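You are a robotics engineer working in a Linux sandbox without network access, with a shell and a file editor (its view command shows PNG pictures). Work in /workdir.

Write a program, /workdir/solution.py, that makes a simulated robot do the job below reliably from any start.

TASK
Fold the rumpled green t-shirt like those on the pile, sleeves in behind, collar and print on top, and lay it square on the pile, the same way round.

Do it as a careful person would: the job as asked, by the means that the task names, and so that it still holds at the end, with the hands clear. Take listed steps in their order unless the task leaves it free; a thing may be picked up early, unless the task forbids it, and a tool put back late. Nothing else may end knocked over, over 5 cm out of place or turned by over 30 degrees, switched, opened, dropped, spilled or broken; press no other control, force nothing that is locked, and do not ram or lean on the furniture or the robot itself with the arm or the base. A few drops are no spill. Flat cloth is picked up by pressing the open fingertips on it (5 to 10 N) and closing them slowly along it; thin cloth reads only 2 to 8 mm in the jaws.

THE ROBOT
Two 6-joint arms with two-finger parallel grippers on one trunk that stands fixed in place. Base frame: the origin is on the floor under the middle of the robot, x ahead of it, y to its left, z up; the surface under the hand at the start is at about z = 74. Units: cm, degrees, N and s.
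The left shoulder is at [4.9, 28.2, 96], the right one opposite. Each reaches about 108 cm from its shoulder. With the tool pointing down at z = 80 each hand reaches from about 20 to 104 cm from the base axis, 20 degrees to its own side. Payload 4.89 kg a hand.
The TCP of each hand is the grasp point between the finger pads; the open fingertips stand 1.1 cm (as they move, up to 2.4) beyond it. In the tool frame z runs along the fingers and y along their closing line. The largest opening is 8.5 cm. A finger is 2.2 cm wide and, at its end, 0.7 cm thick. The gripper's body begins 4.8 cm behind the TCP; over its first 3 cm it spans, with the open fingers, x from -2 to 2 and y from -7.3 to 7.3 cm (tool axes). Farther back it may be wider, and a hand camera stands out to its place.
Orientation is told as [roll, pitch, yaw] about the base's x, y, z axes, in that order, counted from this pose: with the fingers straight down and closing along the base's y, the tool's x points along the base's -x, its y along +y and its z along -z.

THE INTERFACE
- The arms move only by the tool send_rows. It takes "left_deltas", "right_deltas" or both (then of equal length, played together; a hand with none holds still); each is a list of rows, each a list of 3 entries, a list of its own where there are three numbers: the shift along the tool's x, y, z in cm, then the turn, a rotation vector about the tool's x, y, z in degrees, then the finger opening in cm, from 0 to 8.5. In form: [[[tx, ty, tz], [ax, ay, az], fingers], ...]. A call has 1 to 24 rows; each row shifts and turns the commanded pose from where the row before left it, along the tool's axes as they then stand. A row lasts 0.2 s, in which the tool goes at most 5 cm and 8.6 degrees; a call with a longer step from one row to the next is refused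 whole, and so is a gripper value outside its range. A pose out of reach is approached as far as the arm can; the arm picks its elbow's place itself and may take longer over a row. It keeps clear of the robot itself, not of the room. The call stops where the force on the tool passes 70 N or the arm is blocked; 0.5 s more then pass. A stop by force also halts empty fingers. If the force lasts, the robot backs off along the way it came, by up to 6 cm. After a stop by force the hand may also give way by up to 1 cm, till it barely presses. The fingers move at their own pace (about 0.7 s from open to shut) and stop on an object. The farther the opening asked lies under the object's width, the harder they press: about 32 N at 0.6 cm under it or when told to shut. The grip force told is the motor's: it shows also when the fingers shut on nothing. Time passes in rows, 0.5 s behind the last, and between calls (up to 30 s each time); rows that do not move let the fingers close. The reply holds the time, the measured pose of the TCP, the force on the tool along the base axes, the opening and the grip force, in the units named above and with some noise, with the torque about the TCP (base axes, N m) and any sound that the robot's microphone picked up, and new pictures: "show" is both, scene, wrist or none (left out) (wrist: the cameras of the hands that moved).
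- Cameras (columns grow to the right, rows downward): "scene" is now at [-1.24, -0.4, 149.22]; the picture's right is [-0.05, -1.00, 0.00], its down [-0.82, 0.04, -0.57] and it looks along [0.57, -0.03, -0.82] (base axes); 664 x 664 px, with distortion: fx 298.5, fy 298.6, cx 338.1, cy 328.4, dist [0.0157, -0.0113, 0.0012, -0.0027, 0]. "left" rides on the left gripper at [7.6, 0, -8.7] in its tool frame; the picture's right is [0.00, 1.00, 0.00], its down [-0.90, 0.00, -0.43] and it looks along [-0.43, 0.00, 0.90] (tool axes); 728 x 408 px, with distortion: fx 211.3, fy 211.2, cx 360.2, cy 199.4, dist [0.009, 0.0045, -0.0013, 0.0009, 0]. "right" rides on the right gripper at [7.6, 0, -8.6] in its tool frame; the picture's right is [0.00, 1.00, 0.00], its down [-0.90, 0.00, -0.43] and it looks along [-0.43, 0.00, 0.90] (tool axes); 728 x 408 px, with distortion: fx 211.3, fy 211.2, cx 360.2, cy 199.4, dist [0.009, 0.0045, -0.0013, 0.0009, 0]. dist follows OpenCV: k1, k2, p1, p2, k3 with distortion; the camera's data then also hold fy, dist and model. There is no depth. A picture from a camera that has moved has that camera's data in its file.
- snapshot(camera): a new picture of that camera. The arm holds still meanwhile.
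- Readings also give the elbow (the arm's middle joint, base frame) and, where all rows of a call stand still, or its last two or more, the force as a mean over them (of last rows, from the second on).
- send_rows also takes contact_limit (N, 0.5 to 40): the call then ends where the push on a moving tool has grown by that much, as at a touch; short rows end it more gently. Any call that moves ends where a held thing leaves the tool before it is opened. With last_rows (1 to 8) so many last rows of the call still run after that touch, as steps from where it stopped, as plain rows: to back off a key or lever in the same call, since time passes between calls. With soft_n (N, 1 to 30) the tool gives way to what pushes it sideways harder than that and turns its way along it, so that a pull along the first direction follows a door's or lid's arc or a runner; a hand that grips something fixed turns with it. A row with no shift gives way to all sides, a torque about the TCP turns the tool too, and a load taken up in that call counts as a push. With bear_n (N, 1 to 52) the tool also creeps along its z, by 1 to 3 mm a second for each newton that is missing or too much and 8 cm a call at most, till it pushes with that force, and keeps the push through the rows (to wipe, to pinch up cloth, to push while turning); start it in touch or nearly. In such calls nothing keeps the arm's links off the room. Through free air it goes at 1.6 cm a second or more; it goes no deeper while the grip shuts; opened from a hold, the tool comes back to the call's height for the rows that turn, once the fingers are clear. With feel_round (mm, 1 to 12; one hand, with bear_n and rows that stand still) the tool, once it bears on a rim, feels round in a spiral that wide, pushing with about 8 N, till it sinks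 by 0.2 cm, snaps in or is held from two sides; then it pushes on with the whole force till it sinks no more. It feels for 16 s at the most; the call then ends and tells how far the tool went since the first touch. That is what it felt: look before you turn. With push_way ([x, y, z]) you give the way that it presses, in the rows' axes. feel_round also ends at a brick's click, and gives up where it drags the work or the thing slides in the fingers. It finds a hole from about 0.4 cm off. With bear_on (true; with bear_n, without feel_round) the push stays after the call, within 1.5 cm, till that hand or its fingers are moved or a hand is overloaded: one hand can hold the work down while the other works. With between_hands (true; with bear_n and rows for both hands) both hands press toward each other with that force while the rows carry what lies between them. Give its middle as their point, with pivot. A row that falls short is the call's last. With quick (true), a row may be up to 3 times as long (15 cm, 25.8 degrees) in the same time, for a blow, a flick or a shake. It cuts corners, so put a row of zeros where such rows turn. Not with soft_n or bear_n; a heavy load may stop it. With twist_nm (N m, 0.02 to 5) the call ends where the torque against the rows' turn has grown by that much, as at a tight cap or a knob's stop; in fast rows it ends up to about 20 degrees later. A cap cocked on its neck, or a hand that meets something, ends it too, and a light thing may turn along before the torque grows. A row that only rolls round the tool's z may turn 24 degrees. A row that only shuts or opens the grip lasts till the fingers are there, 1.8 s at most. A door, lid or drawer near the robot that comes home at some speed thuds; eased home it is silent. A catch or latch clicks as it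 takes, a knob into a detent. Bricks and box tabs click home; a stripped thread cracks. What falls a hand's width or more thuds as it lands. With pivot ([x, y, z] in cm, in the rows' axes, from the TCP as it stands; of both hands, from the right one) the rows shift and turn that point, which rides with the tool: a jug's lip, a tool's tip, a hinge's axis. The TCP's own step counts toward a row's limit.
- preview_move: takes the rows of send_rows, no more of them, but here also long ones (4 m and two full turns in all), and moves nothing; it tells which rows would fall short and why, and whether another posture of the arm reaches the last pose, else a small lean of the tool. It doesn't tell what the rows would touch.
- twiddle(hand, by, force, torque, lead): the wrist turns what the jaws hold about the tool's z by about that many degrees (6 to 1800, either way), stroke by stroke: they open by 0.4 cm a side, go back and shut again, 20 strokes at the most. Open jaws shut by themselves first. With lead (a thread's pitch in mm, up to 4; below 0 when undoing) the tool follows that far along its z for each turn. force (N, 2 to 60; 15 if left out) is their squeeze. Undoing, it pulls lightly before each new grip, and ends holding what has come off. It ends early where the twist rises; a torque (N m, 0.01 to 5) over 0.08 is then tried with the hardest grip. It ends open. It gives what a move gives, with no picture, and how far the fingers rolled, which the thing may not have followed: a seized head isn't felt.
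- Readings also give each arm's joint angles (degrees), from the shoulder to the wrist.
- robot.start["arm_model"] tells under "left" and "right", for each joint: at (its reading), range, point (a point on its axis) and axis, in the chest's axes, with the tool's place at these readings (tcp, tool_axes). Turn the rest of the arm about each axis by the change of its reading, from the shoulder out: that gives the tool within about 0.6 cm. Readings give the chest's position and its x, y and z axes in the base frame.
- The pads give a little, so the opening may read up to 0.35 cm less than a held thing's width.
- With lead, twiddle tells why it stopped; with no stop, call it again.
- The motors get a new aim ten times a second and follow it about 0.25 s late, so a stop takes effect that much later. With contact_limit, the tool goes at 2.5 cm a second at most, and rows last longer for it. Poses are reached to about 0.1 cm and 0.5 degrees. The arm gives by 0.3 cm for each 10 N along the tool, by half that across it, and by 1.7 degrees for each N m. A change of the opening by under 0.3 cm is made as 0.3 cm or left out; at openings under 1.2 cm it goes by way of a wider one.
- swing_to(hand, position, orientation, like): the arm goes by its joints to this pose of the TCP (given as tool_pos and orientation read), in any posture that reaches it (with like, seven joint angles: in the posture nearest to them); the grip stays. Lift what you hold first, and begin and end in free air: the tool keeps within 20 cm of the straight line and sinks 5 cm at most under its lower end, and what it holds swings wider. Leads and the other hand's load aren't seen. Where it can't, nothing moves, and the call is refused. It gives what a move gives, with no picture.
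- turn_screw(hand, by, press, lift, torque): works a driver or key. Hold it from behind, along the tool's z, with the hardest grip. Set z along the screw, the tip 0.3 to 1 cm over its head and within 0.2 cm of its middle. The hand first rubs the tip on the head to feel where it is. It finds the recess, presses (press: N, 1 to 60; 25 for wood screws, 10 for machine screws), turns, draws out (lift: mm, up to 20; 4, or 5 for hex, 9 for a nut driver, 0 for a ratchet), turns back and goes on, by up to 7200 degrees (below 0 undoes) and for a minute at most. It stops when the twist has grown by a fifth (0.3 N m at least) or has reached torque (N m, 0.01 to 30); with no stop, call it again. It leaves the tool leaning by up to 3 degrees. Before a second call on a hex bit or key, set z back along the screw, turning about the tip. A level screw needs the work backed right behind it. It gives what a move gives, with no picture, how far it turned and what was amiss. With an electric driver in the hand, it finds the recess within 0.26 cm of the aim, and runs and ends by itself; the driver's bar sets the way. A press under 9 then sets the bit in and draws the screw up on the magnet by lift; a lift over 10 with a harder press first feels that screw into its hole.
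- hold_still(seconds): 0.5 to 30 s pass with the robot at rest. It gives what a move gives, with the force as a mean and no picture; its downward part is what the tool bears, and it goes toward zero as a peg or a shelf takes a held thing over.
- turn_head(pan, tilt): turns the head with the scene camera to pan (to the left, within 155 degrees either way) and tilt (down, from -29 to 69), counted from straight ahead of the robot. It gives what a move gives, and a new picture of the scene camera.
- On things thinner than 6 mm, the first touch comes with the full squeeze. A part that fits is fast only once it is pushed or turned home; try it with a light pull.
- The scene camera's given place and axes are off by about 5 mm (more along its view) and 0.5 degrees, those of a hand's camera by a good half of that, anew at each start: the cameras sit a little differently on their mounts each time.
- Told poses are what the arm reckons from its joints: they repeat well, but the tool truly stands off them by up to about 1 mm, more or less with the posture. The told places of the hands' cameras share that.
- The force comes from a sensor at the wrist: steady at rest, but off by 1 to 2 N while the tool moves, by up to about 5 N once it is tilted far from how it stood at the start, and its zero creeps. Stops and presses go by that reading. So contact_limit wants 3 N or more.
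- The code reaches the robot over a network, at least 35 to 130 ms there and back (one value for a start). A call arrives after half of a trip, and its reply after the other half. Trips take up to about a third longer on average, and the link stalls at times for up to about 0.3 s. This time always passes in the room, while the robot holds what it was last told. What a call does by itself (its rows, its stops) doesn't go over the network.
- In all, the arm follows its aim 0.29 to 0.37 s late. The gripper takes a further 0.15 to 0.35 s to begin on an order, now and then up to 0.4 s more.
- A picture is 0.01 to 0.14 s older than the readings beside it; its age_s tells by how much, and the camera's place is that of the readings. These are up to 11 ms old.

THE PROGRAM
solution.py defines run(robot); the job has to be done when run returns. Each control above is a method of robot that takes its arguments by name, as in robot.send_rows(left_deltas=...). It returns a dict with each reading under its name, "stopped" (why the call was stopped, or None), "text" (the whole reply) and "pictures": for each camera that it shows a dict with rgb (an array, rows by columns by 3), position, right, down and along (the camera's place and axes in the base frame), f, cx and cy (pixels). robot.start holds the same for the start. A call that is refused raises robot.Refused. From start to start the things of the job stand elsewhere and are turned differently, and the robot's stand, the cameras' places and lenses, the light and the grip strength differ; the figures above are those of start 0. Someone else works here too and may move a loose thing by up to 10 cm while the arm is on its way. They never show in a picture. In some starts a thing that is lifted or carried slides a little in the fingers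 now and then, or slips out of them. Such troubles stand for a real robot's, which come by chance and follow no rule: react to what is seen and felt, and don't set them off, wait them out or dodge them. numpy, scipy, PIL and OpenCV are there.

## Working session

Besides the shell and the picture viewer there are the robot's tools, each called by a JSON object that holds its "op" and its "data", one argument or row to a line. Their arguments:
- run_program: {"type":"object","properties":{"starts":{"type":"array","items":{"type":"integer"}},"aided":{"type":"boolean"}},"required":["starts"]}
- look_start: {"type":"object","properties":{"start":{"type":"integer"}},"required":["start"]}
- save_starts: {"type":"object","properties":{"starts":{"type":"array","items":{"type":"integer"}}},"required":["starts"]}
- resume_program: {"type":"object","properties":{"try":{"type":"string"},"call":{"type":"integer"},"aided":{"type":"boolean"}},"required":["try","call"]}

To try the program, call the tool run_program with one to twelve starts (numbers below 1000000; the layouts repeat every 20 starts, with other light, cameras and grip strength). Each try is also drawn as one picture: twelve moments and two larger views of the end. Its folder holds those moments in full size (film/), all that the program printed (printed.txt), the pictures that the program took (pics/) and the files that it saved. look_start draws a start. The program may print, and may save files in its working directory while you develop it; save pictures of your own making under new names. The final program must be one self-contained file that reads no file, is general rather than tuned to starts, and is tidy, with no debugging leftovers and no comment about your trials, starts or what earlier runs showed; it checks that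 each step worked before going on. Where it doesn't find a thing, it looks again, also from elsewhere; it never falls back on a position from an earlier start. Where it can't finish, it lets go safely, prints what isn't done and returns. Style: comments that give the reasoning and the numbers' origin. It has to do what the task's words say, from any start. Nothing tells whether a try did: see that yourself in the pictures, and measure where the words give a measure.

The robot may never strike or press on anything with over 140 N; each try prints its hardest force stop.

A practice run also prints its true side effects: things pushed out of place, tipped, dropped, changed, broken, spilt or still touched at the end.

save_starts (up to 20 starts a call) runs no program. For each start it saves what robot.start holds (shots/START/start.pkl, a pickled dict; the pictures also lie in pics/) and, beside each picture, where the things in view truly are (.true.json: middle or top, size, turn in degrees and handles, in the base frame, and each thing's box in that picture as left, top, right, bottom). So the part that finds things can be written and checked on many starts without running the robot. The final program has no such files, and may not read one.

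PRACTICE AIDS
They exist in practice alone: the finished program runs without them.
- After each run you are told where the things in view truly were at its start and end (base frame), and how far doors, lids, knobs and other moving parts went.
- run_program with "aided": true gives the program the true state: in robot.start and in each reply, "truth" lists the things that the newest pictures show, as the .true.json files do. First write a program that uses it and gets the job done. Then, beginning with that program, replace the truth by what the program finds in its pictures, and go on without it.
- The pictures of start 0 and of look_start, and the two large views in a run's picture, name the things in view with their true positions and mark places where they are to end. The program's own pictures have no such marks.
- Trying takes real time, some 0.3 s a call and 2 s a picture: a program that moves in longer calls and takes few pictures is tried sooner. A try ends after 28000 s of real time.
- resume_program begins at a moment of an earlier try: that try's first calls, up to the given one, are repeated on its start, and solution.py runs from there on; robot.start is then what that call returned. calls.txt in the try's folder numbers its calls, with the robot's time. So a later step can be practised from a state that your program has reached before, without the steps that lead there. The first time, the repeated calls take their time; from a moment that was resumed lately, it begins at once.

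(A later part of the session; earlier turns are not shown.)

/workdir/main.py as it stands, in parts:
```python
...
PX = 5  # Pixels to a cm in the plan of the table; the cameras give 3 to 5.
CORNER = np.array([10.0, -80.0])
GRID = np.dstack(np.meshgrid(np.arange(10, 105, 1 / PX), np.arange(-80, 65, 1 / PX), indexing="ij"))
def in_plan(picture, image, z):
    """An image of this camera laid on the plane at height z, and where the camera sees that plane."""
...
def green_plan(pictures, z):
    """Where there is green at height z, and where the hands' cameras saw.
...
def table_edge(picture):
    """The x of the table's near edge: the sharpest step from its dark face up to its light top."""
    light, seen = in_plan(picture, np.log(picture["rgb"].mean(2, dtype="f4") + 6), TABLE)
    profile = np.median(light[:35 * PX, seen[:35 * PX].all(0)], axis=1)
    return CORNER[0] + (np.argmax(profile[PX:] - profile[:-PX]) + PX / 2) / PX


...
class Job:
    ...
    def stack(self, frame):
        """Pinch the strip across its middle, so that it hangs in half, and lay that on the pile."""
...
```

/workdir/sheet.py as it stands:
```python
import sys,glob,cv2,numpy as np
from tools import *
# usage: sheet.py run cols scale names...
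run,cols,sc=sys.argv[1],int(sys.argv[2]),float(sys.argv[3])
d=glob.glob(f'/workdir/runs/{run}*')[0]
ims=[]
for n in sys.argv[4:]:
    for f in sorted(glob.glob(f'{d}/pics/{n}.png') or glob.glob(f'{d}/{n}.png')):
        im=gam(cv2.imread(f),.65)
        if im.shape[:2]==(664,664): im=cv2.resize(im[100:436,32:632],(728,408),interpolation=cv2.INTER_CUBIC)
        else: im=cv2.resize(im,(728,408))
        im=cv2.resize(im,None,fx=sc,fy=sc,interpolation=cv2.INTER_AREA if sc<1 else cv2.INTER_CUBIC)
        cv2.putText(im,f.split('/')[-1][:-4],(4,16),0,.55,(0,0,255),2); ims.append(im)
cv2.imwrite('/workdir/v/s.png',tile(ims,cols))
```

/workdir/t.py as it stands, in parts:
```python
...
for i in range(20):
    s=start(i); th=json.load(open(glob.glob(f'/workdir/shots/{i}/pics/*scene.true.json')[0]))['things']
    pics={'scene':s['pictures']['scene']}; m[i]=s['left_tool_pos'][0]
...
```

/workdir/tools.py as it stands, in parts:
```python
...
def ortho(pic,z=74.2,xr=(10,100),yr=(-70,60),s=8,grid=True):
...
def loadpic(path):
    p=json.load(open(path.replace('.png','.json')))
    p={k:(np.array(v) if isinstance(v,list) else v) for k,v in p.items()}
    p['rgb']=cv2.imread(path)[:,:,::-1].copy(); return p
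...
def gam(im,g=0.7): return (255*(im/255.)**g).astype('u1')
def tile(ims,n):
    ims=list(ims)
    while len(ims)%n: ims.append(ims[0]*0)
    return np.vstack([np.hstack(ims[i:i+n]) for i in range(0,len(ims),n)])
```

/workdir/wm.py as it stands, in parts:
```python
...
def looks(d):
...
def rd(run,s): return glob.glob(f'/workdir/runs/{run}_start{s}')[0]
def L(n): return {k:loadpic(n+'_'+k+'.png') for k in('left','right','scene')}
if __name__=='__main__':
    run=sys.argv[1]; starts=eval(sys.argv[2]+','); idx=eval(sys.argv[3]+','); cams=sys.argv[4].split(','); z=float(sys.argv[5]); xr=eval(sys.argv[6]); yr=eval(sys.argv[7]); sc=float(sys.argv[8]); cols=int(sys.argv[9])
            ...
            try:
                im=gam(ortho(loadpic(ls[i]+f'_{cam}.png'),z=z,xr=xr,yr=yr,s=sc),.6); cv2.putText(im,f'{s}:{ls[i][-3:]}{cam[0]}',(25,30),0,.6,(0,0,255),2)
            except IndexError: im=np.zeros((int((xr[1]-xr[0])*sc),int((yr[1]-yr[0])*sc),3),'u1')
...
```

View /workdir/v/a.png

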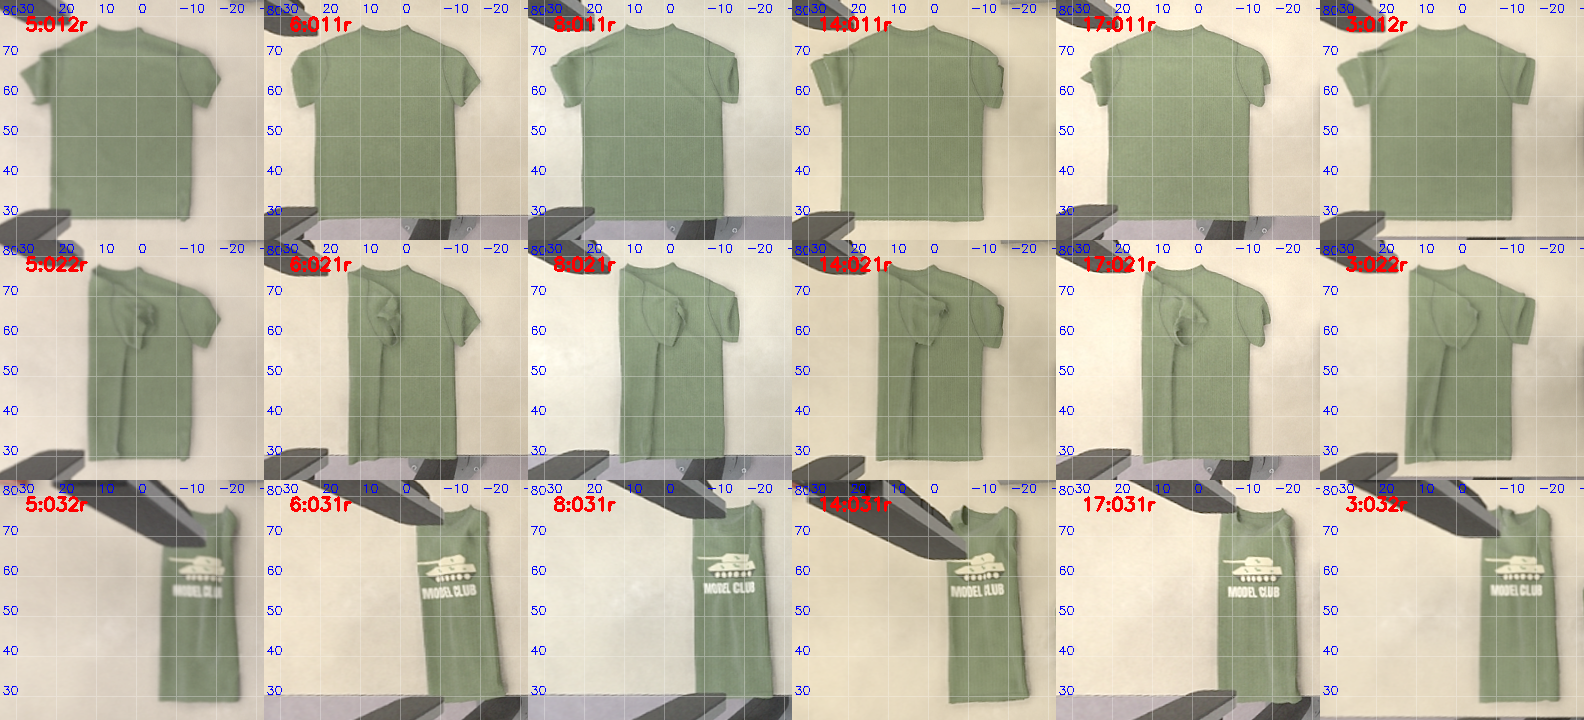

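```bash
cd /workdir && cat > fin.py <<'E'
import sys
from wm import *
import re
# usage: fin.py run starts [look idx] -> the end state from both wrists, in plan around the true pile, with the pile's true outline
PILE={}
for i in range(20):
    t=json.load(open(glob.glob(f'/workdir/shots/{i}/pics/*scene.true.json')[0])); t=t if isinstance(t,list) else t.get('things',t)
    PILE[i]=max([x for x in t if x['name'].startswith('folded')],key=lambda x:(x.get('middle') or x.get('centre'))[2])
def pile_xy(s):
    p=PILE[s%20]; return np.array((p.get('middle') or p.get('centre'))[:2])
if __name__=='__main__':
    run=sys.argv[1]; starts=eval(sys.argv[2]+','); idx=eval(sys.argv[3]+',') if len(sys.argv)>3 else (-1,)
    cams=sys.argv[4].split(',') if len(sys.argv)>4 else ['right','left']
    sc=7; ims=[]
    for i in idx:
      for cam in cams:
        for s in starts:
            c=pile_xy(s); ls=looks(rd(run,s)); xr=(c[0]-19,c[0]+19); yr=(c[1]-18,c[1]+18)
            im=gam(ortho(loadpic(ls[i]+f'_{cam}.png'),z=79.2,xr=xr,yr=yr,s=sc,grid=False),.55)[:37*sc,:35*sc]
            P=np.array([[12.2,10.75],[12.2,-10.75],[-12.2,-10.75],[-12.2,10.75]])@np.array([[1,.0175],[-.0175,1]])
            for q in P: cv2.circle(im,(int((18-q[1])*sc),int((19-q[0])*sc)),2,(0,0,255),-1)
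            cv2.putText(im,f'{s}:{ls[i][-3:]}{cam[0]}',(4,14),0,.5,(0,0,255),1); ims.append(im)
    cv2.imwrite('/workdir/v/a.png',tile(ims,min(6,len(starts))))
E
python fin.py 009 5,6,8,14,17,3 -1 right,left,scene
```

```text
(no output)
```

View /workdir/v/a.png

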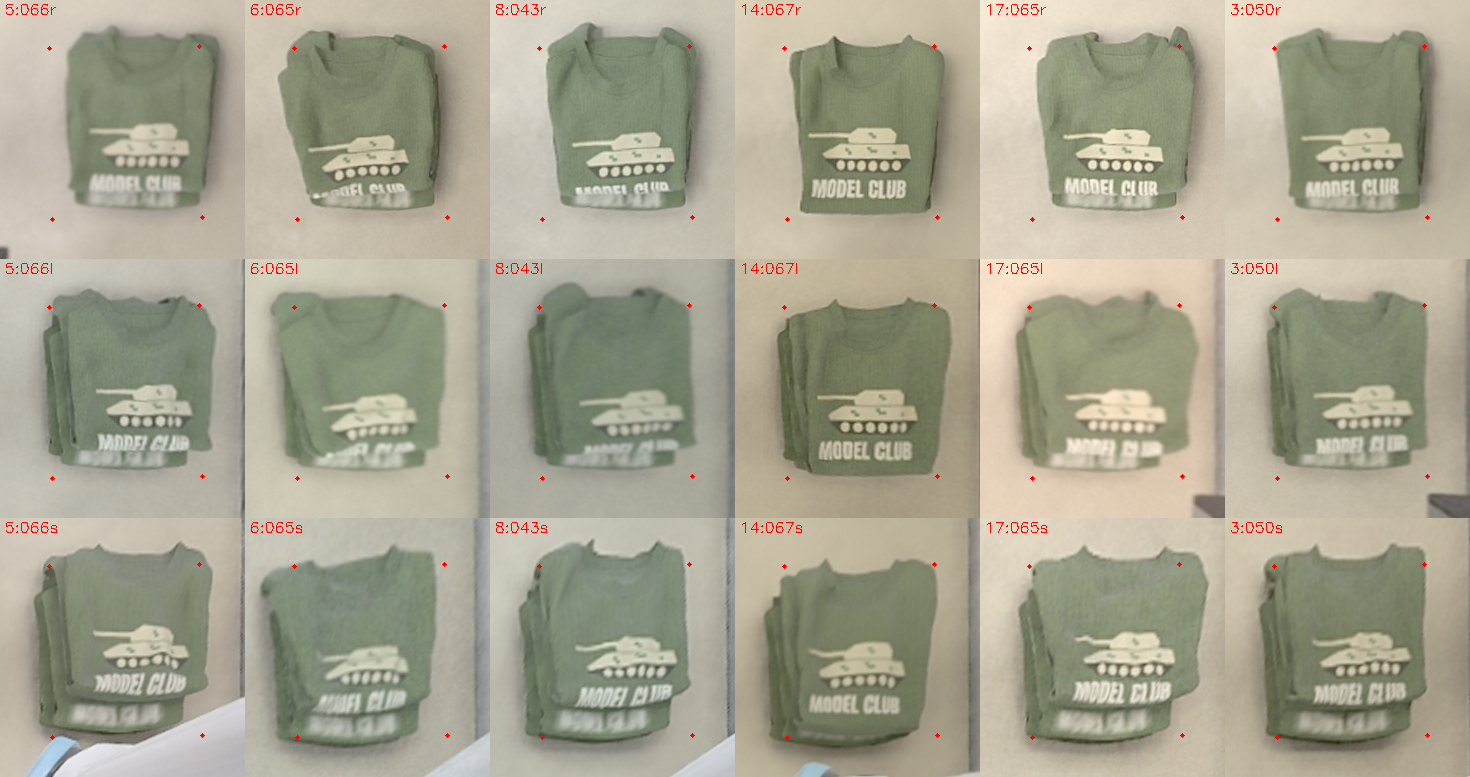

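```bash
cd /workdir && cat > t.py <<'E'
from fin import *
exec(open('main.py').read())
ims=[];ims2=[];ims3=[]
for s,i in((5,3),(6,3),(14,3),(17,3),(0,0),(7,0)):
    c=pile_xy(s); P=L(looks(rd('009',s))[i]); xr=(c[0]-19,c[0]+19); yr=(c[1]-18,c[1]+18); sc=7
    for cam,o in(('right',ims),('scene',ims3)):
        im=gam(ortho(P[cam],z=78.1,xr=xr,yr=yr,s=sc,grid=False),.55)[:37*sc,:35*sc]
        for q in np.array([[12.2,10.75],[12.2,-10.75],[-12.2,-10.75],[-12.2,10.75]])@np.array([[1,.0175],[-.0175,1]]): cv2.circle(im,(int((18-q[1])*sc),int((19-q[0])*sc)),2,(0,0,255),-1)
        o.append(im)
    g,cl=green_plan(P,78.1)
    i0,j0=((c-CORNER)*PX).astype(int)
    m=(g*200+cl*50).astype('u1')[i0-90:i0+95,j0-85:j0+90][::-1,::-1]
    ims2.append(cv2.cvtColor(cv2.resize(m,(35*sc,37*sc)),cv2.COLOR_GRAY2BGR))
cv2.imwrite('v/a.png',tile(ims+ims2+ims3,6))
E
python t.py; python - <<'E'
import json,glob
t=json.load(open(glob.glob('/workdir/shots/5/pics/*scene.true.json')[0])); print(t)
E
```

```text
{'time_s': 0.0, 'things': [{'name': 'green t-shirt', 'centre': [43.0, -4.2, 74.9], 'corners': [[22.8, 8.8, 74.3], [35.9, -24.0, 74.2], [60.5, -17.2, 74.2], [59.3, 18.6, 74.3]], 'top_z': 80.2, 'own_corners': [[32.8, -10.7, 74.2], [22.8, 8.8, 74.3], [60.1, 17.7, 74.2], [37.1, -24.3, 74.1]], 'lies_open': 0.68, 'neck': [61.7, -11.3, 74.2], 'box': [245, 234, 420, 385]}, {'name': 'folded green t-shirt', 'centre': [43.4, -47.8, 77.1], 'size': [21.5, 24.4, 2.1], 'yaw': -89.0, 'tilt': 0, 'foot_top_z': [76.1, 78.1], 'box': [460, 244, 567, 324]}, {'name': 'folded green t-shirt', 'centre': [44.2, -47.3, 75.0], 'size': [21.5, 24.4, 2.1], 'yaw': -91.0, 'tilt': 0, 'foot_top_z': [73.8, 76.2], 'box': [456, 252, 556, 327]}]}
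```

View /workdir/v/a.png

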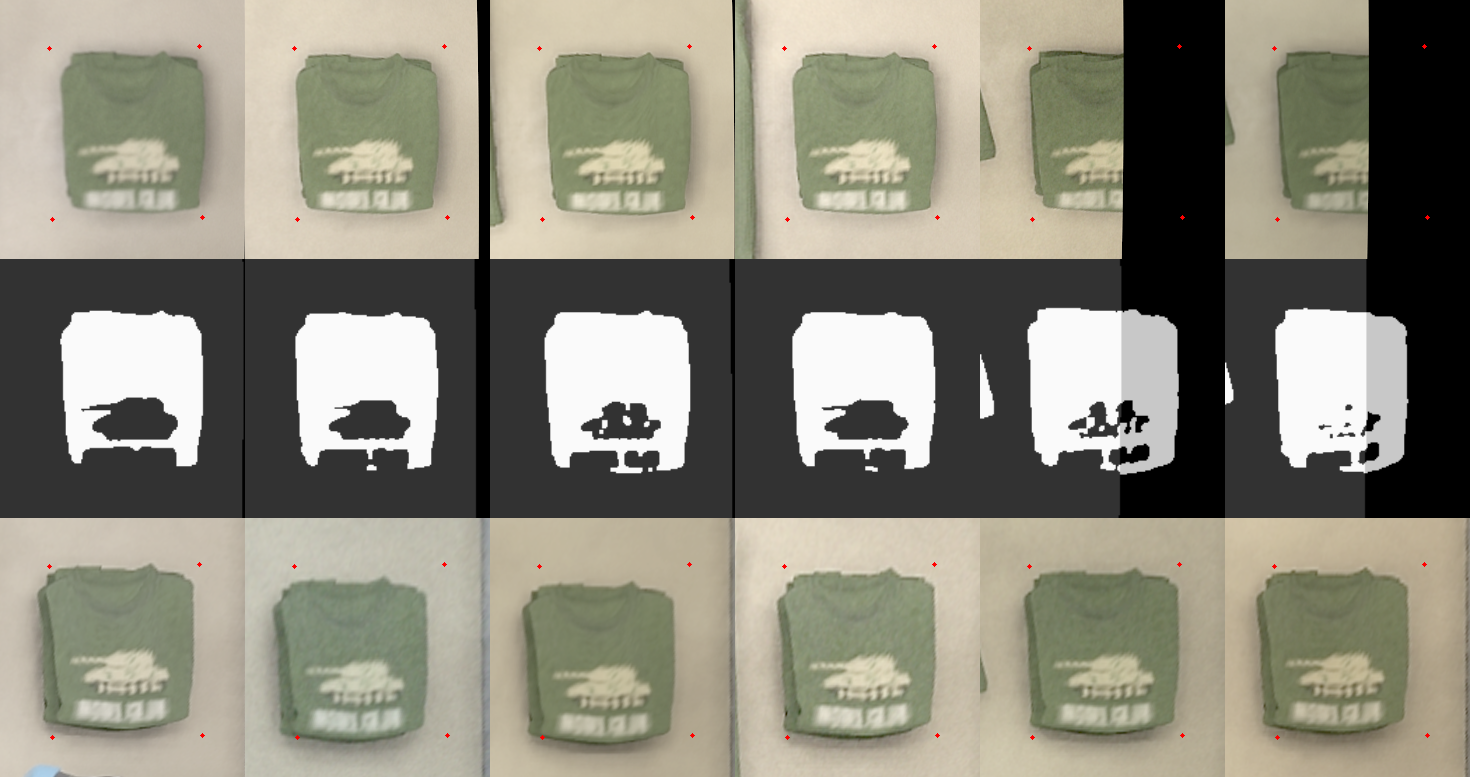

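```bash
cd /workdir && cat > t.py <<'E'
from fin import *
exec(open('main.py').read())
def plan(pic,z,c,xr,yr,s=5):
    return ortho(pic,z=z,xr=(c[0]+xr[0],c[0]+xr[1]),yr=(c[1]+yr[0],c[1]+yr[1]),s=s,grid=False).mean(2).astype('f4')
for s in (5,6,14,17,3,8):
  for i in (3,-1):
    c=pile_xy(s); P=L(looks(rd('009',s))[i]); best=[]
    for z in np.arange(75,83,.1):
        a=plan(P['right'],z,c,(-8,0),(-7,7)); b=plan(P['left'],z,c,(-9,1),(-7,7))
        best.append((cv2.matchTemplate(b,a,cv2.TM_CCOEFF_NORMED).max(),z))
    print(s,i,np.round(max(best),2),np.round(P['left']['position'],0),np.round(P['right']['position'],0))
ims=[]
for s in (5,6,11,17,3,0):
    P=L(looks(rd('009',s))[0]); print(s,pile_xy(s)[0]-22.4,[table_edge(P[k]) for k in P])
    ims+=[gam(cv2.resize(P['left']['rgb'][:,:,::-1],None,fx=.6,fy=.6))]
cv2.imwrite('v/a.png',tile(ims,3))
E
python t.py
```

```text
5 3 [ 0.97 76.7 ] [ 53.  -2. 125.] [ 44. -50. 125.]
5 -1 [ 0.86 80.1 ] [ 46. -21. 123.] [ 47. -61. 125.]
6 3 [ 0.96 77.6 ] [ 55.  -1. 125.] [ 52. -49. 125.]
6 -1 [ 0.82 80.8 ] [ 55. -19. 122.] [ 57. -59. 125.]
14 3 [ 0.96 77.7 ] [ 53.  -1. 125.] [ 42. -45. 125.]
14 -1 [ 0.86 80.4 ] [ 44. -18. 125.] [ 44. -55. 125.]
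17 3 [ 0.97 76.4 ] [ 54.  -2. 125.] [ 53. -46. 125.]
17 -1 [ 0.88 79.3 ] [ 55. -16. 123.] [ 57. -55. 125.]
3 3 [ 0.97 77.4 ] [ 53.  -2. 125.] [ 48. -46. 125.]
3 -1 [ 0.94 80.6 ] [ 50. -16. 124.] [ 52. -55. 125.]
8 3 [ 0.97 77.2 ] [ 54.  -2. 125.] [ 53. -49. 125.]
8 -1 [ 0.88 80.4 ] [ 54. -20. 122.] [ 57. -60. 125.]
5 21.0 [np.float64(16.9), np.float64(16.5), np.float64(21.7)]
6 31.0 [np.float64(16.3), np.float64(16.9), np.float64(30.1)]
11 36.0 [np.float64(16.5), np.float64(16.7), np.float64(35.5)]
17 31.0 [np.float64(16.3), np.float64(16.7), np.float64(30.1)]
3 26.0 [np.float64(16.9), np.float64(16.1), np.float64(24.9)]
0 21.0 [np.float64(17.1), np.float64(16.9), np.float64(20.9)]
```

View /workdir/v/a.png

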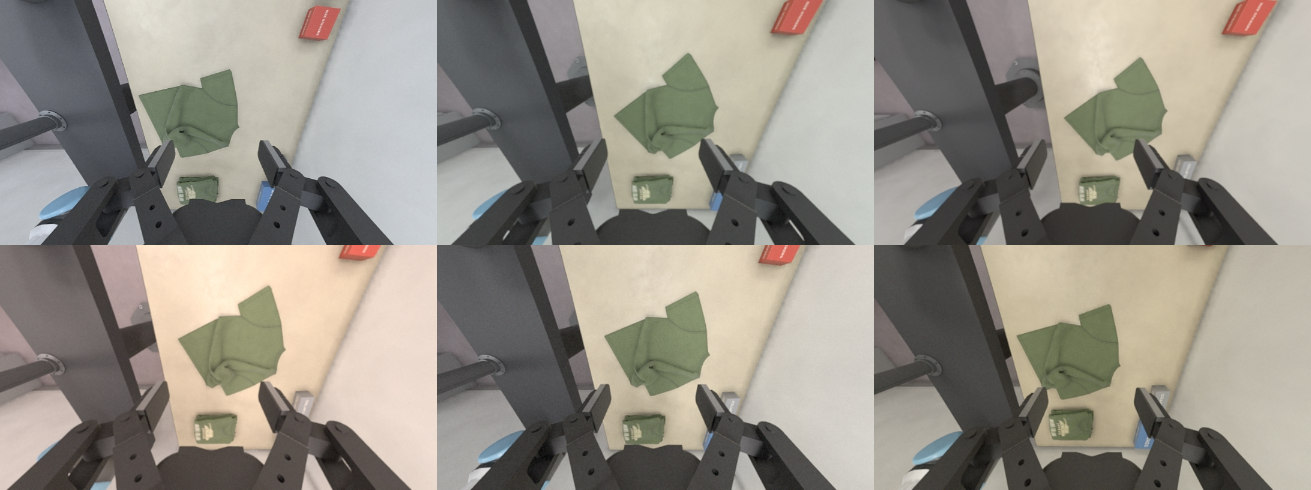

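```bash
cd /workdir && for i in 14 5; do grep dab runs/009_start$i/log.txt | tail -3| cut -c1-200; done; tail -12 runs/009_start14/calls.txt | cut -c1-200; grep -v dab runs/009_start3/log.txt | cut -c1-200 | tail -22; python sheet.py 009_start14 3 0.7 '05[4-9]_*' '06*_*'; ls runs/009_start14/pics | grep png | tail -16 | tr '\n' ' '
```

```text
[108s/937] dab l [31.0, -6.3, 0.4] w2.0/0.3 F11.4 r [31.8, -24.0, 0.4] w2.05/0.2 F12.7
[148s/1422] dab l [43.6, -21.5, 41.0] w8.53/0.1 F-1.2 r [37.1, -41.3, 17.4] w4.51/0.1 F0.5
[152s/1425] dab l [43.6, -21.5, 41.0] w8.53/0.1 F-1.0 r [37.2, -41.2, 15.9] w4.51/0.1 F0.6
[113s/881] dab l [31.8, -6.7, 0.4] w2.04/0.6 F12.3 r [31.7, -24.1, 0.4] w1.97/1.0 F9.7
[153s/1306] dab l [46.6, -26.7, 40.9] w8.53/0.0 F-0.3 r [41.3, -47.7, 20.0] w4.52/0.1 F0.0
[156s/1310] dab l [46.6, -26.7, 40.9] w8.53/0.0 F-0.3 r [41.3, -47.7, 18.4] w4.52/0.0 F0.2
42 131.3 s send_rows
43 134.1 s send_rows
44 138.3 s send_rows
45 139.8 s send_rows
46 141.4 s send_rows
47 143.8 s send_rows
48 146.5 s send_rows
49 148.4 s send_rows
50 149.7 s send_rows
51 151.6 s send_rows
52 152.8 s send_rows
53 155.2 s send_rows
[24s/198] hang l [20.1, 20.7, 46.8] w0.29/25.7 F-0.5 r [19.8, -13.0, 46.6] w0.36/6.7 F-0.1
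[29s/260] laid l [70.9, 20.7, 1.1] w0.29/25.8 F-0.1 r [70.8, -13.1, 0.8] w0.36/6.4 F0.5
[36s/289] look T own [[29.7, -13.4, 75.2], [29.4, 21.3, 75.2], [68.2, 29.0, 74.1], [69.8, -18.5, 74.1]] neck [76.9, 3.9, 74.2] top 76.8 open 0.96
[36s/290] flat [29.61364091  3.78848343] -0.3 L 47.6 [-17.4 -17.4 -17.3 -17.3 -17.3 -17.3] [17.2 17.2 17.5 17.3 17.3 17.1]
[40s/297] changed 3.68
[58s/469] pinch l [66.6, 26.6, 0.2] w0.36/7.2 F7.8 r [32.8, 19.0, 0.3] w0.29/6.7 F6.7
[61s/504] turned l [66.3, -4.1, 1.6] w0.31/6.0 F0.6 r [32.6, 6.6, 1.5] w0.29/6.7 F0.4
[68s/535] look T own [[29.7, -13.5, 75.2], [30.2, 4.5, 75.5], [66.6, -5.0, 76.2], [69.8, -18.5, 74.1]] neck [76.9, 3.9, 74.2] top 76.8 open 0.69
[68s/535] half [29.61309824  3.69902561] -0.0 [[-17.3, -17.1, -17.1, -17.3, -17.3, -22.3, -23.3, -13.7], [8.1, 7.9, 7.7, 7.7, 7.5, 7.5, 7.3, 7.3]]
[71s/541] changed 4.88
[95s/757] pinch l [68.7, 8.1, 0.4] w0.65/9.6 F8.0 r [33.6, 8.8, 0.5] w0.6/7.8 F7.3
[98s/795] turned l [68.5, -20.1, 1.9] w0.6/8.4 F0.3 r [33.4, -21.9, 2.2] w0.43/25.8 F1.0
[104s/828] look T own [[29.7, -14.5, 74.2], [29.5, -19.3, 74.1], [66.1, -8.7, 75.0], [69.8, -18.5, 74.1]] neck [76.0, -15.3, 74.2] top 77.0 open 0.48
[104s/828] strip [ 29.22532078 -16.17759072] 1.0 L 47.7 print [30.4 -0.8] [[18.6, 18.6, 18.2, 17.8, 17.4, 16.6, 15.8, 15.6]]
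[104s/828] pile [ 39.55409534 -43.46610132] 2.0 20.1 [ 49.09266129 -43.13659274]
[104s/828] aside {'left': 12, 'right': 5}
[108s/834] changed 6.4
[120s/980] pinch l [55.7, -9.9, 0.6] w0.79/9.2 F7.4 r [55.9, -21.8, 0.6] w0.67/11.2 F8.1
[126s/1076] over l [61.5, -36.6, 29.2] w0.67/5.9 F-0.1 r [61.9, -48.7, 29.2] w0.65/9.2 F0.4
[130s/1141] down l [42.3, -37.3, 6.0] w0.67/6.3 F0.7 r [42.7, -49.6, 5.9] w0.65/9.8 F1.9
[135s/1192] look T own [[64.3, -37.3, 75.6], [64.4, -49.9, 74.6], [52.7, -36.6, 79.5], [55.0, -41.3, 78.7]] neck [61.3, -43.4, 78.5] top 81.5 open 0.26
[147s/1207] look T own [[64.3, -37.3, 75.6], [64.4, -49.9, 74.6], [52.7, -36.6, 79.5], [55.0, -41.3, 78.7]] neck [61.3, -43.4, 78.5] top 81.5 open 0.26
031_scene.png 049_left.png 049_right.png 049_scene.png 050_left.png 050_right.png 054_scene.png 055_left.png 055_right.png 055_scene.png 060_left.png 060_right.png 060_scene.png 067_left.png 067_right.png 067_scene.png 
```

View /workdir/v/s.png

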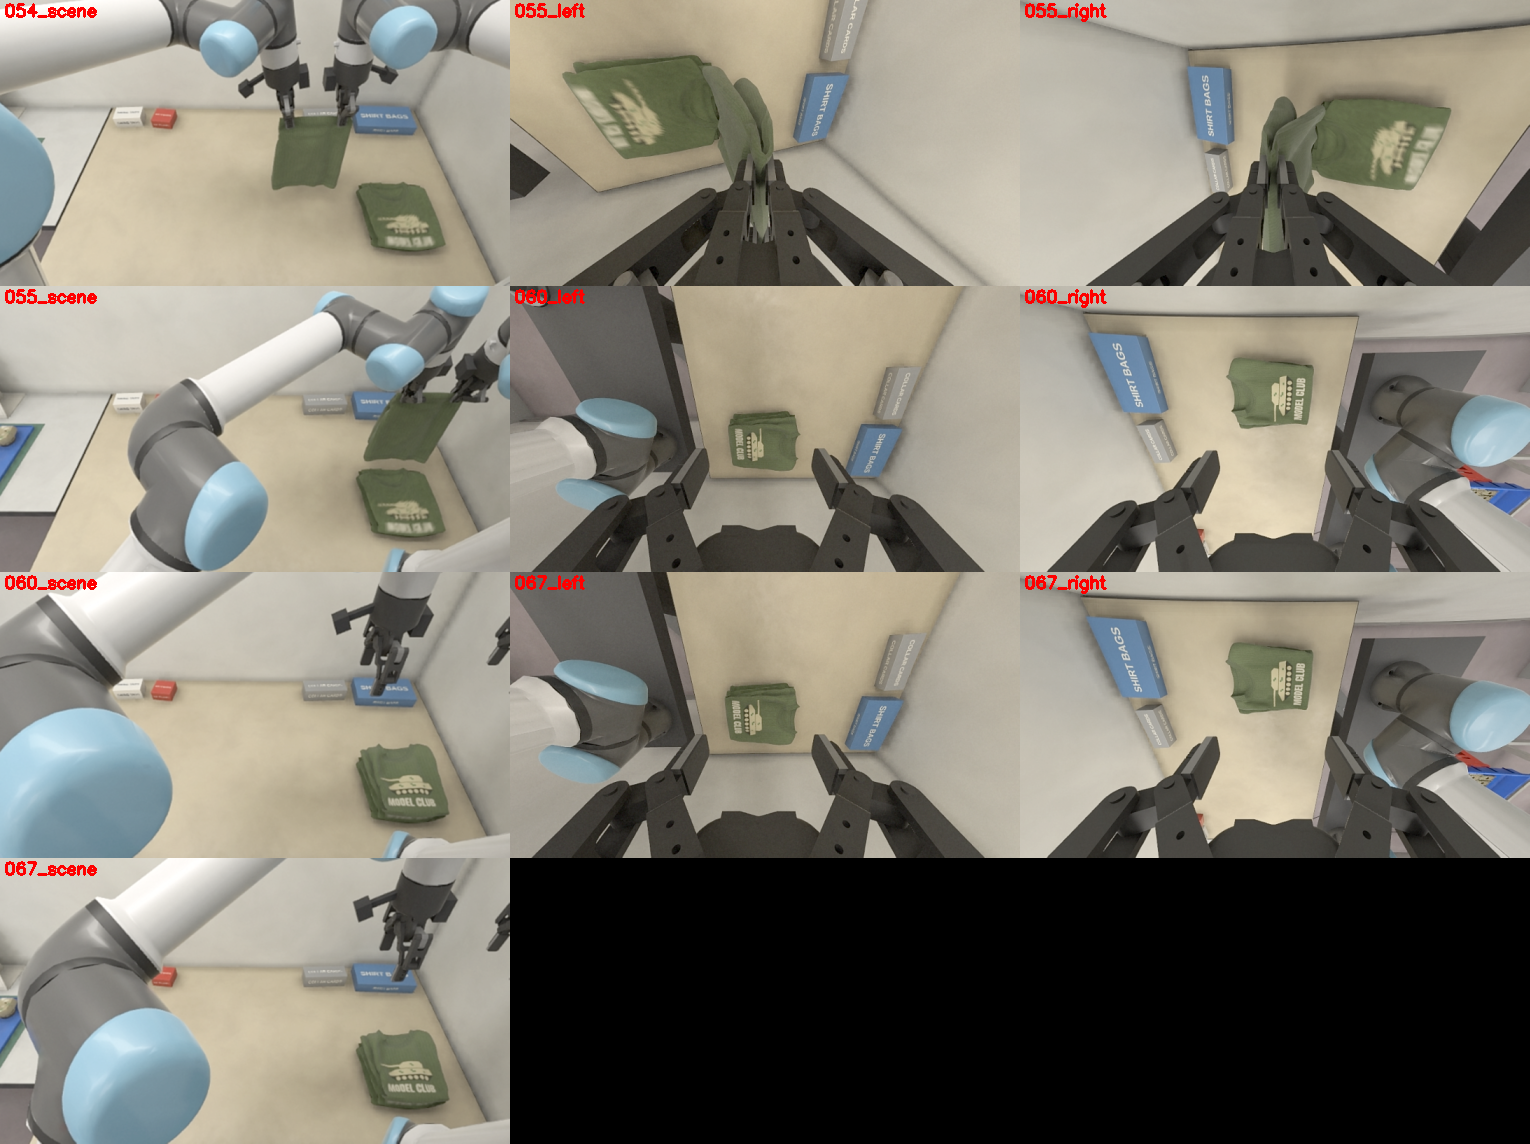

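```bash
cd /workdir && ls runs/009_start14/pics | grep png | tr '\n' ' '; python sheet.py 009_start14 2 0.9 '017_*' '027_*' '012_*'; cat kin.py
```

```text
000_left.png 000_right.png 000_scene.png 001_scene.png 002_left.png 002_right.png 002_scene.png 003_left.png 003_right.png 007_scene.png 008_left.png 008_right.png 008_scene.png 011_left.png 011_right.png 011_scene.png 012_left.png 012_right.png 017_left.png 017_right.png 021_left.png 021_right.png 021_scene.png 022_left.png 022_right.png 027_left.png 027_right.png 031_left.png 031_right.png 031_scene.png 049_left.png 049_right.png 049_scene.png 050_left.png 050_right.png 054_scene.png 055_left.png 055_right.png 055_scene.png 060_left.png 060_right.png 060_scene.png 067_left.png 067_right.png 067_scene.png import numpy as np, math, pickle
from scipy.spatial.transform import Rotation as Rot
from lib0 import ori, DOWN
AM=pickle.load(open('/workdir/shots/0/start.pkl','rb'))['arm_model']
J=[0,1,3,4,5,6]
def rod(a,t):
    K=np.array([[0,-a[2],a[1]],[a[2],0,-a[0]],[-a[1],a[0],0]]); return np.eye(3)+math.sin(t)*K+(1-math.cos(t))*K@K
class Arm:
    def __init__(s,h):
        m=AM[h]; s.h=h; s.q0=np.radians(np.array(m['at'])[J]); s.P=np.array(m['point'])[J]+[0,0,96]; s.A=np.array(m['axis'])[J]; s.A/=np.linalg.norm(s.A,axis=1)[:,None]
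        s.tcp=np.array(m['tcp'])+[0,0,96]; s.R0=np.array(m['tool_axes']).T; s.lim=np.radians(np.array(m['range'])[J])
    def fk(s,q):
        R=np.eye(3); t=np.zeros(3); P=[];A=[]
        for i in range(6):
            P.append(R@s.P[i]+t); A.append(R@s.A[i])
            Ri=rod(s.A[i],q[i]-s.q0[i]); t=t+R@(s.P[i]-Ri@s.P[i]); R=R@Ri
        return R@s.tcp+t,R@s.R0,np.array(P),np.array(A)
    def ik(s,p,R,q=None):
        q=s.q0.copy() if q is None else q.copy()
        for it in range(80):
            x,Q,P,A=s.fk(q)
            e=np.r_[p-x,20*Rot.from_matrix(R@Q.T).as_rotvec()]
            if np.linalg.norm(e)<.02: break
            Jm=np.vstack([np.cross(A,x-P).T,20*A.T])
            dq=Jm.T@np.linalg.solve(Jm@Jm.T+1.*np.eye(6),e); dq*=min(1,.3/np.abs(dq).max())
            q=np.clip(q+dq,s.lim[:,0],s.lim[:,1])
        return q,np.linalg.norm(e)
    def caps(s,q):
        x,R,P,A=s.fk(q)
        inw=P[1]-P[0]; inw/=np.linalg.norm(inw)
        sh=P[1]; el=P[2]; elu=el+inw*13.1; w1=P[3]; w2=P[4]; z=R[:,2]; w3=x-24.2*z; a5=(w3-w2)/np.linalg.norm(w3-w2)
        return dict(sh=(P[0]-inw*2,sh+inw*2,6),up=(sh,elu,5.5),elb=(el,elu+inw*1.5,6),fore=(el,w1,4.3),w1=(w1-inw*1.5,w1+inw*7,4.1),w2=(w2-a5*2,w2+a5*5,4.1),w3=(w3-z*2,x-12*z,4.1),
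                    grip=(x-8*z-R[:,1]*3,x-8*z+R[:,1]*3,3),fing=(x-6*z,x+1*z,1.5),cam=(x-10*z+R[:,0]*8.2,x-12*z+R[:,0]*3,2),box=(x-12*z+R[:,1]*5,x-15*z+R[:,1]*5,2))
def segd(a,b,c,d):
    t=np.linspace(0,1,14)[:,None]; X=a+(b-a)*t; Y=c+(d-c)*t
    return np.linalg.norm(X[:,None]-Y[None],axis=2).min()
L,Rr=Arm('left'),Arm('right')
def check(pl,Rl,pr,Rr_,tag='',ql=None,qr=None):
    ql,el=L.ik(np.array(pl,float),Rl,ql); qr,er=Rr.ik(np.array(pr,float),Rr_,qr)
    cl,cr=L.caps(ql),Rr.caps(qr)
    d=min((segd(a[0],a[1],b[0],b[1])-a[2]-b[2],i,j) for i,a in cl.items() for j,b in cr.items())
    wall=min((min(c[0][1],c[1][1])-c[2],k) for k,c in cr.items())
    low=min((min(c[0][2],c[1][2])-c[2],k) for cs in (cl,cr) for k,c in cs.items() if k not in('fing','grip'))
    print(f"{tag:22s} err {el:.1f} {er:.1f} elb {np.degrees(ql[2]):.0f} {np.degrees(qr[2]):.0f} q5 {np.degrees(ql[4]):.0f} {np.degrees(qr[4]):.0f} q6 {np.degrees(ql[5]):.0f} {np.degrees(qr[5]):.0f} gap {d[0]:.1f} {d[1]}/{d[2]} ymin {wall[0]:.1f} {wall[1]} low {low[0]:.0f} {low[1]}")
    return ql,qr
```

View /workdir/v/s.png

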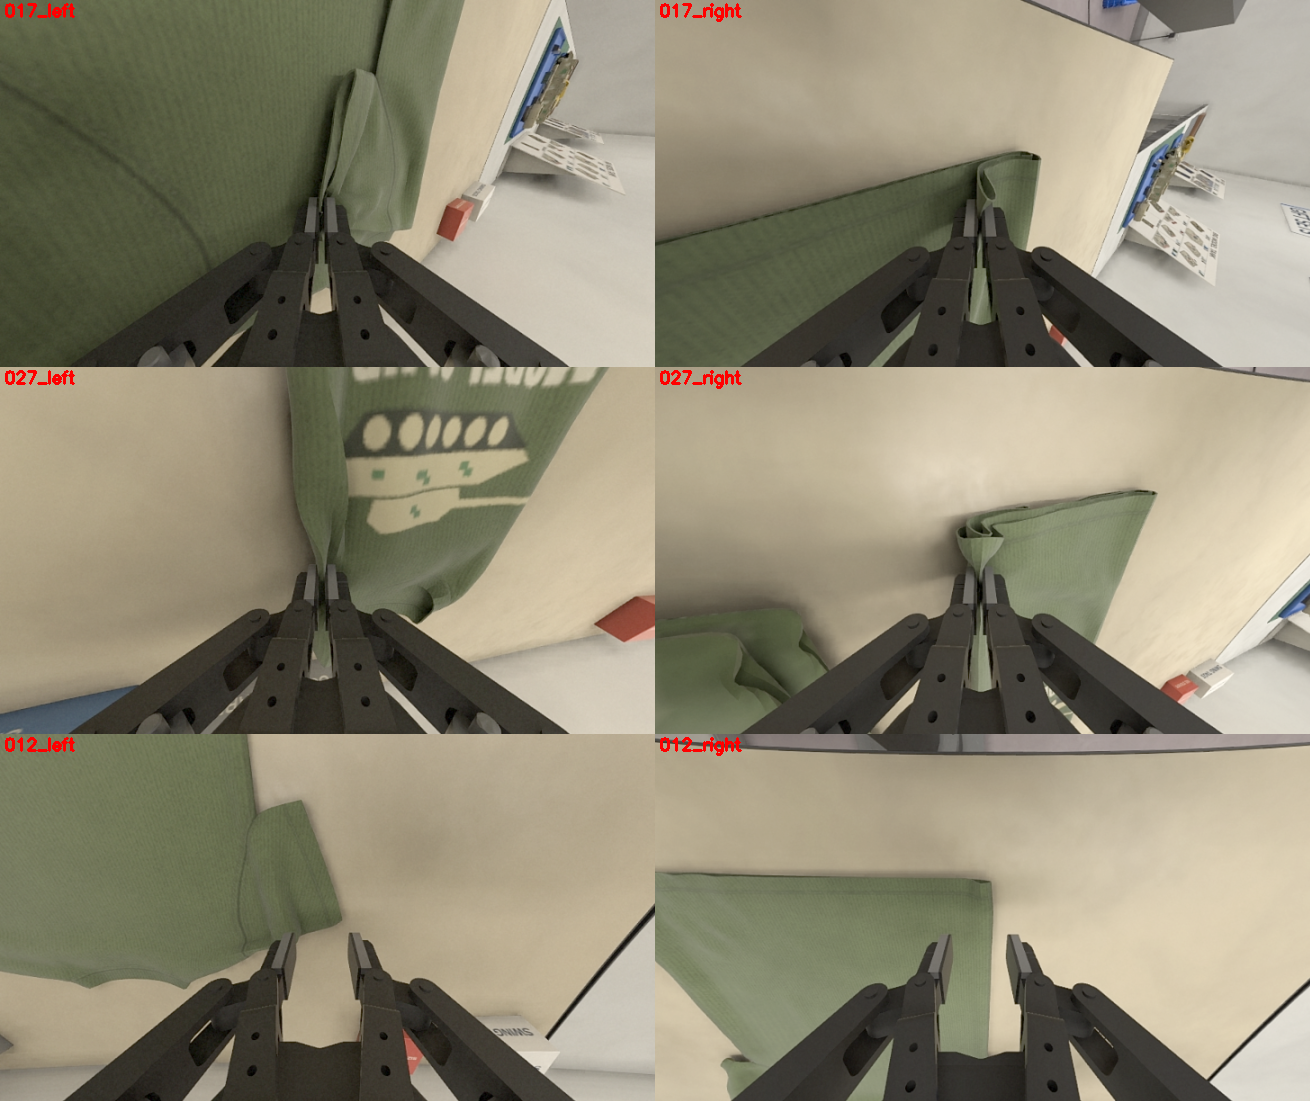

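```bash
cd /workdir && cat > t.py <<'E'
from fin import *
exec(open('main.py').read())
for s in (5,10,11,6,8,0,13,14,17,2,3,7):
    ls=looks(rd('009',s)); P=L(ls[0]); out=f'{s:2d}'
    for k in P:
        r,g,b=np.log(cv2.GaussianBlur(P[k]['rgb'].astype('f4'),(0,0),.8)+6).transpose(2,0,1)
        f,seen=in_plan(P[k],2*g-r-b,74.3); f2,_=in_plan(P[k],g-b,74.3); lg,_=in_plan(P[k],g,74.3)
        m=seen&(GRID[...,0]>38)&(GRID[...,0]<78)&(abs(GRID[...,1])<45)
        t=np.percentile(f[m],25); c=m&(f>t+.22); tb=m&(f<t+.1)
        out+=f' | {k[0]} t {t:5.2f} hi {np.percentile(f[tb],99)-t:.2f} c {np.median(f[c])-t:.2f} gb {np.median(f2[tb]):.2f} {np.median(f2[c]):.2f} L {np.exp(np.median(lg[tb])):.0f} {np.exp(np.median(lg[c])):.0f}'
    print(out)
E
python t.py
```

```text
 5 | l t  0.06 hi 0.04 c 0.39 gb 0.09 0.28 L 184 94 | r t  0.04 hi 0.05 c 0.38 gb 0.13 0.32 L 162 87 | s t  0.05 hi 0.05 c 0.36 gb 0.13 0.29 L 179 94
10 | l t  0.08 hi 0.04 c 0.39 gb 0.16 0.36 L 179 92 | r t  0.13 hi 0.05 c 0.38 gb 0.19 0.38 L 191 101 | s t  0.14 hi 0.06 c 0.36 gb 0.16 0.32 L 190 101
11 | l t  0.08 hi 0.05 c 0.39 gb 0.16 0.36 L 197 107 | r t  0.15 hi 0.06 c 0.38 gb 0.23 0.42 L 213 126 | s t  0.06 hi 0.07 c 0.34 gb 0.19 0.35 L 159 92
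 6 | l t  0.12 hi 0.05 c 0.39 gb 0.15 0.35 L 192 102 | r t  0.08 hi 0.06 c 0.38 gb 0.17 0.36 L 181 99 | s t  0.10 hi 0.07 c 0.34 gb 0.12 0.27 L 174 97
 8 | l t  0.09 hi 0.05 c 0.39 gb 0.10 0.30 L 172 92 | r t  0.09 hi 0.07 c 0.37 gb 0.13 0.31 L 171 98 | s t  0.10 hi 0.07 c 0.34 gb 0.12 0.27 L 189 99
 0 | l t  0.14 hi 0.04 c 0.38 gb 0.23 0.42 L 169 89 | r t  0.15 hi 0.04 c 0.38 gb 0.26 0.45 L 161 83 | s t  0.16 hi 0.07 c 0.35 gb 0.24 0.40 L 170 86
13 | l t  0.09 hi 0.07 c 0.39 gb 0.13 0.33 L 169 88 | r t  0.06 hi 0.06 c 0.39 gb 0.15 0.34 L 185 95 | s t  0.09 hi 0.07 c 0.34 gb 0.17 0.32 L 187 105
14 | l t  0.13 hi 0.05 c 0.40 gb 0.24 0.45 L 154 78 | r t  0.13 hi 0.05 c 0.38 gb 0.23 0.42 L 166 88 | s t  0.14 hi 0.07 c 0.35 gb 0.23 0.39 L 162 85
17 | l t  0.05 hi 0.06 c 0.36 gb 0.18 0.39 L 227 121 | r t  0.07 hi 0.10 c 0.37 gb 0.16 0.36 L 232 128 | s t  0.09 hi 0.08 c 0.34 gb 0.17 0.33 L 198 112
 2 | l t  0.10 hi 0.06 c 0.38 gb 0.14 0.33 L 223 114 | r t  0.09 hi 0.07 c 0.39 gb 0.16 0.35 L 135 71 | s t  0.11 hi 0.07 c 0.35 gb 0.15 0.30 L 172 90
 3 | l t  0.08 hi 0.07 c 0.39 gb 0.16 0.36 L 203 106 | r t  0.09 hi 0.06 c 0.38 gb 0.18 0.37 L 189 102 | s t  0.11 hi 0.08 c 0.35 gb 0.20 0.37 L 171 92
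 7 | l t  0.15 hi 0.05 c 0.38 gb 0.22 0.41 L 161 84 | r t  0.17 hi 0.07 c 0.38 gb 0.24 0.44 L 141 70 | s t  0.15 hi 0.08 c 0.34 gb 0.27 0.43 L 168 86
```

```bash
cd /workdir && cat > t.py <<'E'
from fin import *
exec(open('main.py').read())
for s in (14,17):
  for k in ('left','right','scene'):
    out=f'{s} {k}: '
    for f in sorted(glob.glob(rd('009',s)+f'/pics/*{k}.png')):
        p=loadpic(f); im=np.log(cv2.GaussianBlur(p['rgb'].astype('f4'),(0,0),.8)+6)
        ch=[in_plan(p,np.ascontiguousarray(im[...,i]),74.3) for i in range(3)]; seen=ch[0][1]
        m=seen&(GRID[...,0]>38)&(GRID[...,0]<78)&(abs(GRID[...,1])<55)
        c=np.stack([x[0][m] for x in ch],1)
        if len(c)<100: continue
        t=np.median(c[c[:,1]>np.percentile(c[:,1],60)],0)
        out+=f'{f[-len(k)-8:-len(k)-5]}:{np.exp(t[1]):.0f}/{2*t[1]-t[0]-t[2]:.2f} '
    print(out)
E
python t.py
```

```text
14 left: 000:154/0.15 002:155/0.13 003:148/0.14 008:162/0.12 011:170/0.13 012:139/0.14 017:175/0.12 021:153/0.13 022:145/0.14 027:166/0.14 031:164/0.14 049:160/0.14 050:152/0.15 055:152/0.16 060:155/0.13 067:158/0.13 
14 right: 000:172/0.13 002:170/0.13 003:148/0.15 008:203/0.11 011:177/0.14 017:204/0.12 021:171/0.14 027:222/0.12 031:179/0.14 049:173/0.14 050:173/0.14 055:148/0.15 060:179/0.14 067:172/0.13 
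14 scene: 000:160/0.14 001:163/0.14 002:171/0.13 007:169/0.14 008:171/0.11 011:170/0.13 021:171/0.13 031:174/0.13 049:173/0.13 054:175/0.13 055:173/0.15 060:176/0.13 067:177/0.15 
17 left: 000:222/0.03 002:229/0.05 003:156/0.19 008:203/0.02 011:221/0.03 012:193/0.02 017:217/0.02 021:227/0.04 022:198/0.02 027:191/0.03 031:213/0.03 048:227/0.04 049:203/0.03 054:195/0.03 058:204/0.02 065:212/0.03 
17 right: 000:231/0.07 002:239/0.08 003:189/0.09 008:215/0.07 011:213/0.07 017:261/0.12 021:217/0.07 027:245/0.07 031:199/0.08 048:218/0.08 049:199/0.08 054:94/0.20 058:198/0.09 065:201/0.09 
17 scene: 000:203/0.08 001:208/0.08 002:211/0.09 007:207/0.09 008:209/-0.01 011:210/0.09 021:212/0.09 031:213/0.09 048:213/0.09 053:214/0.09 054:215/0.09 058:205/0.10 065:206/0.11 
```

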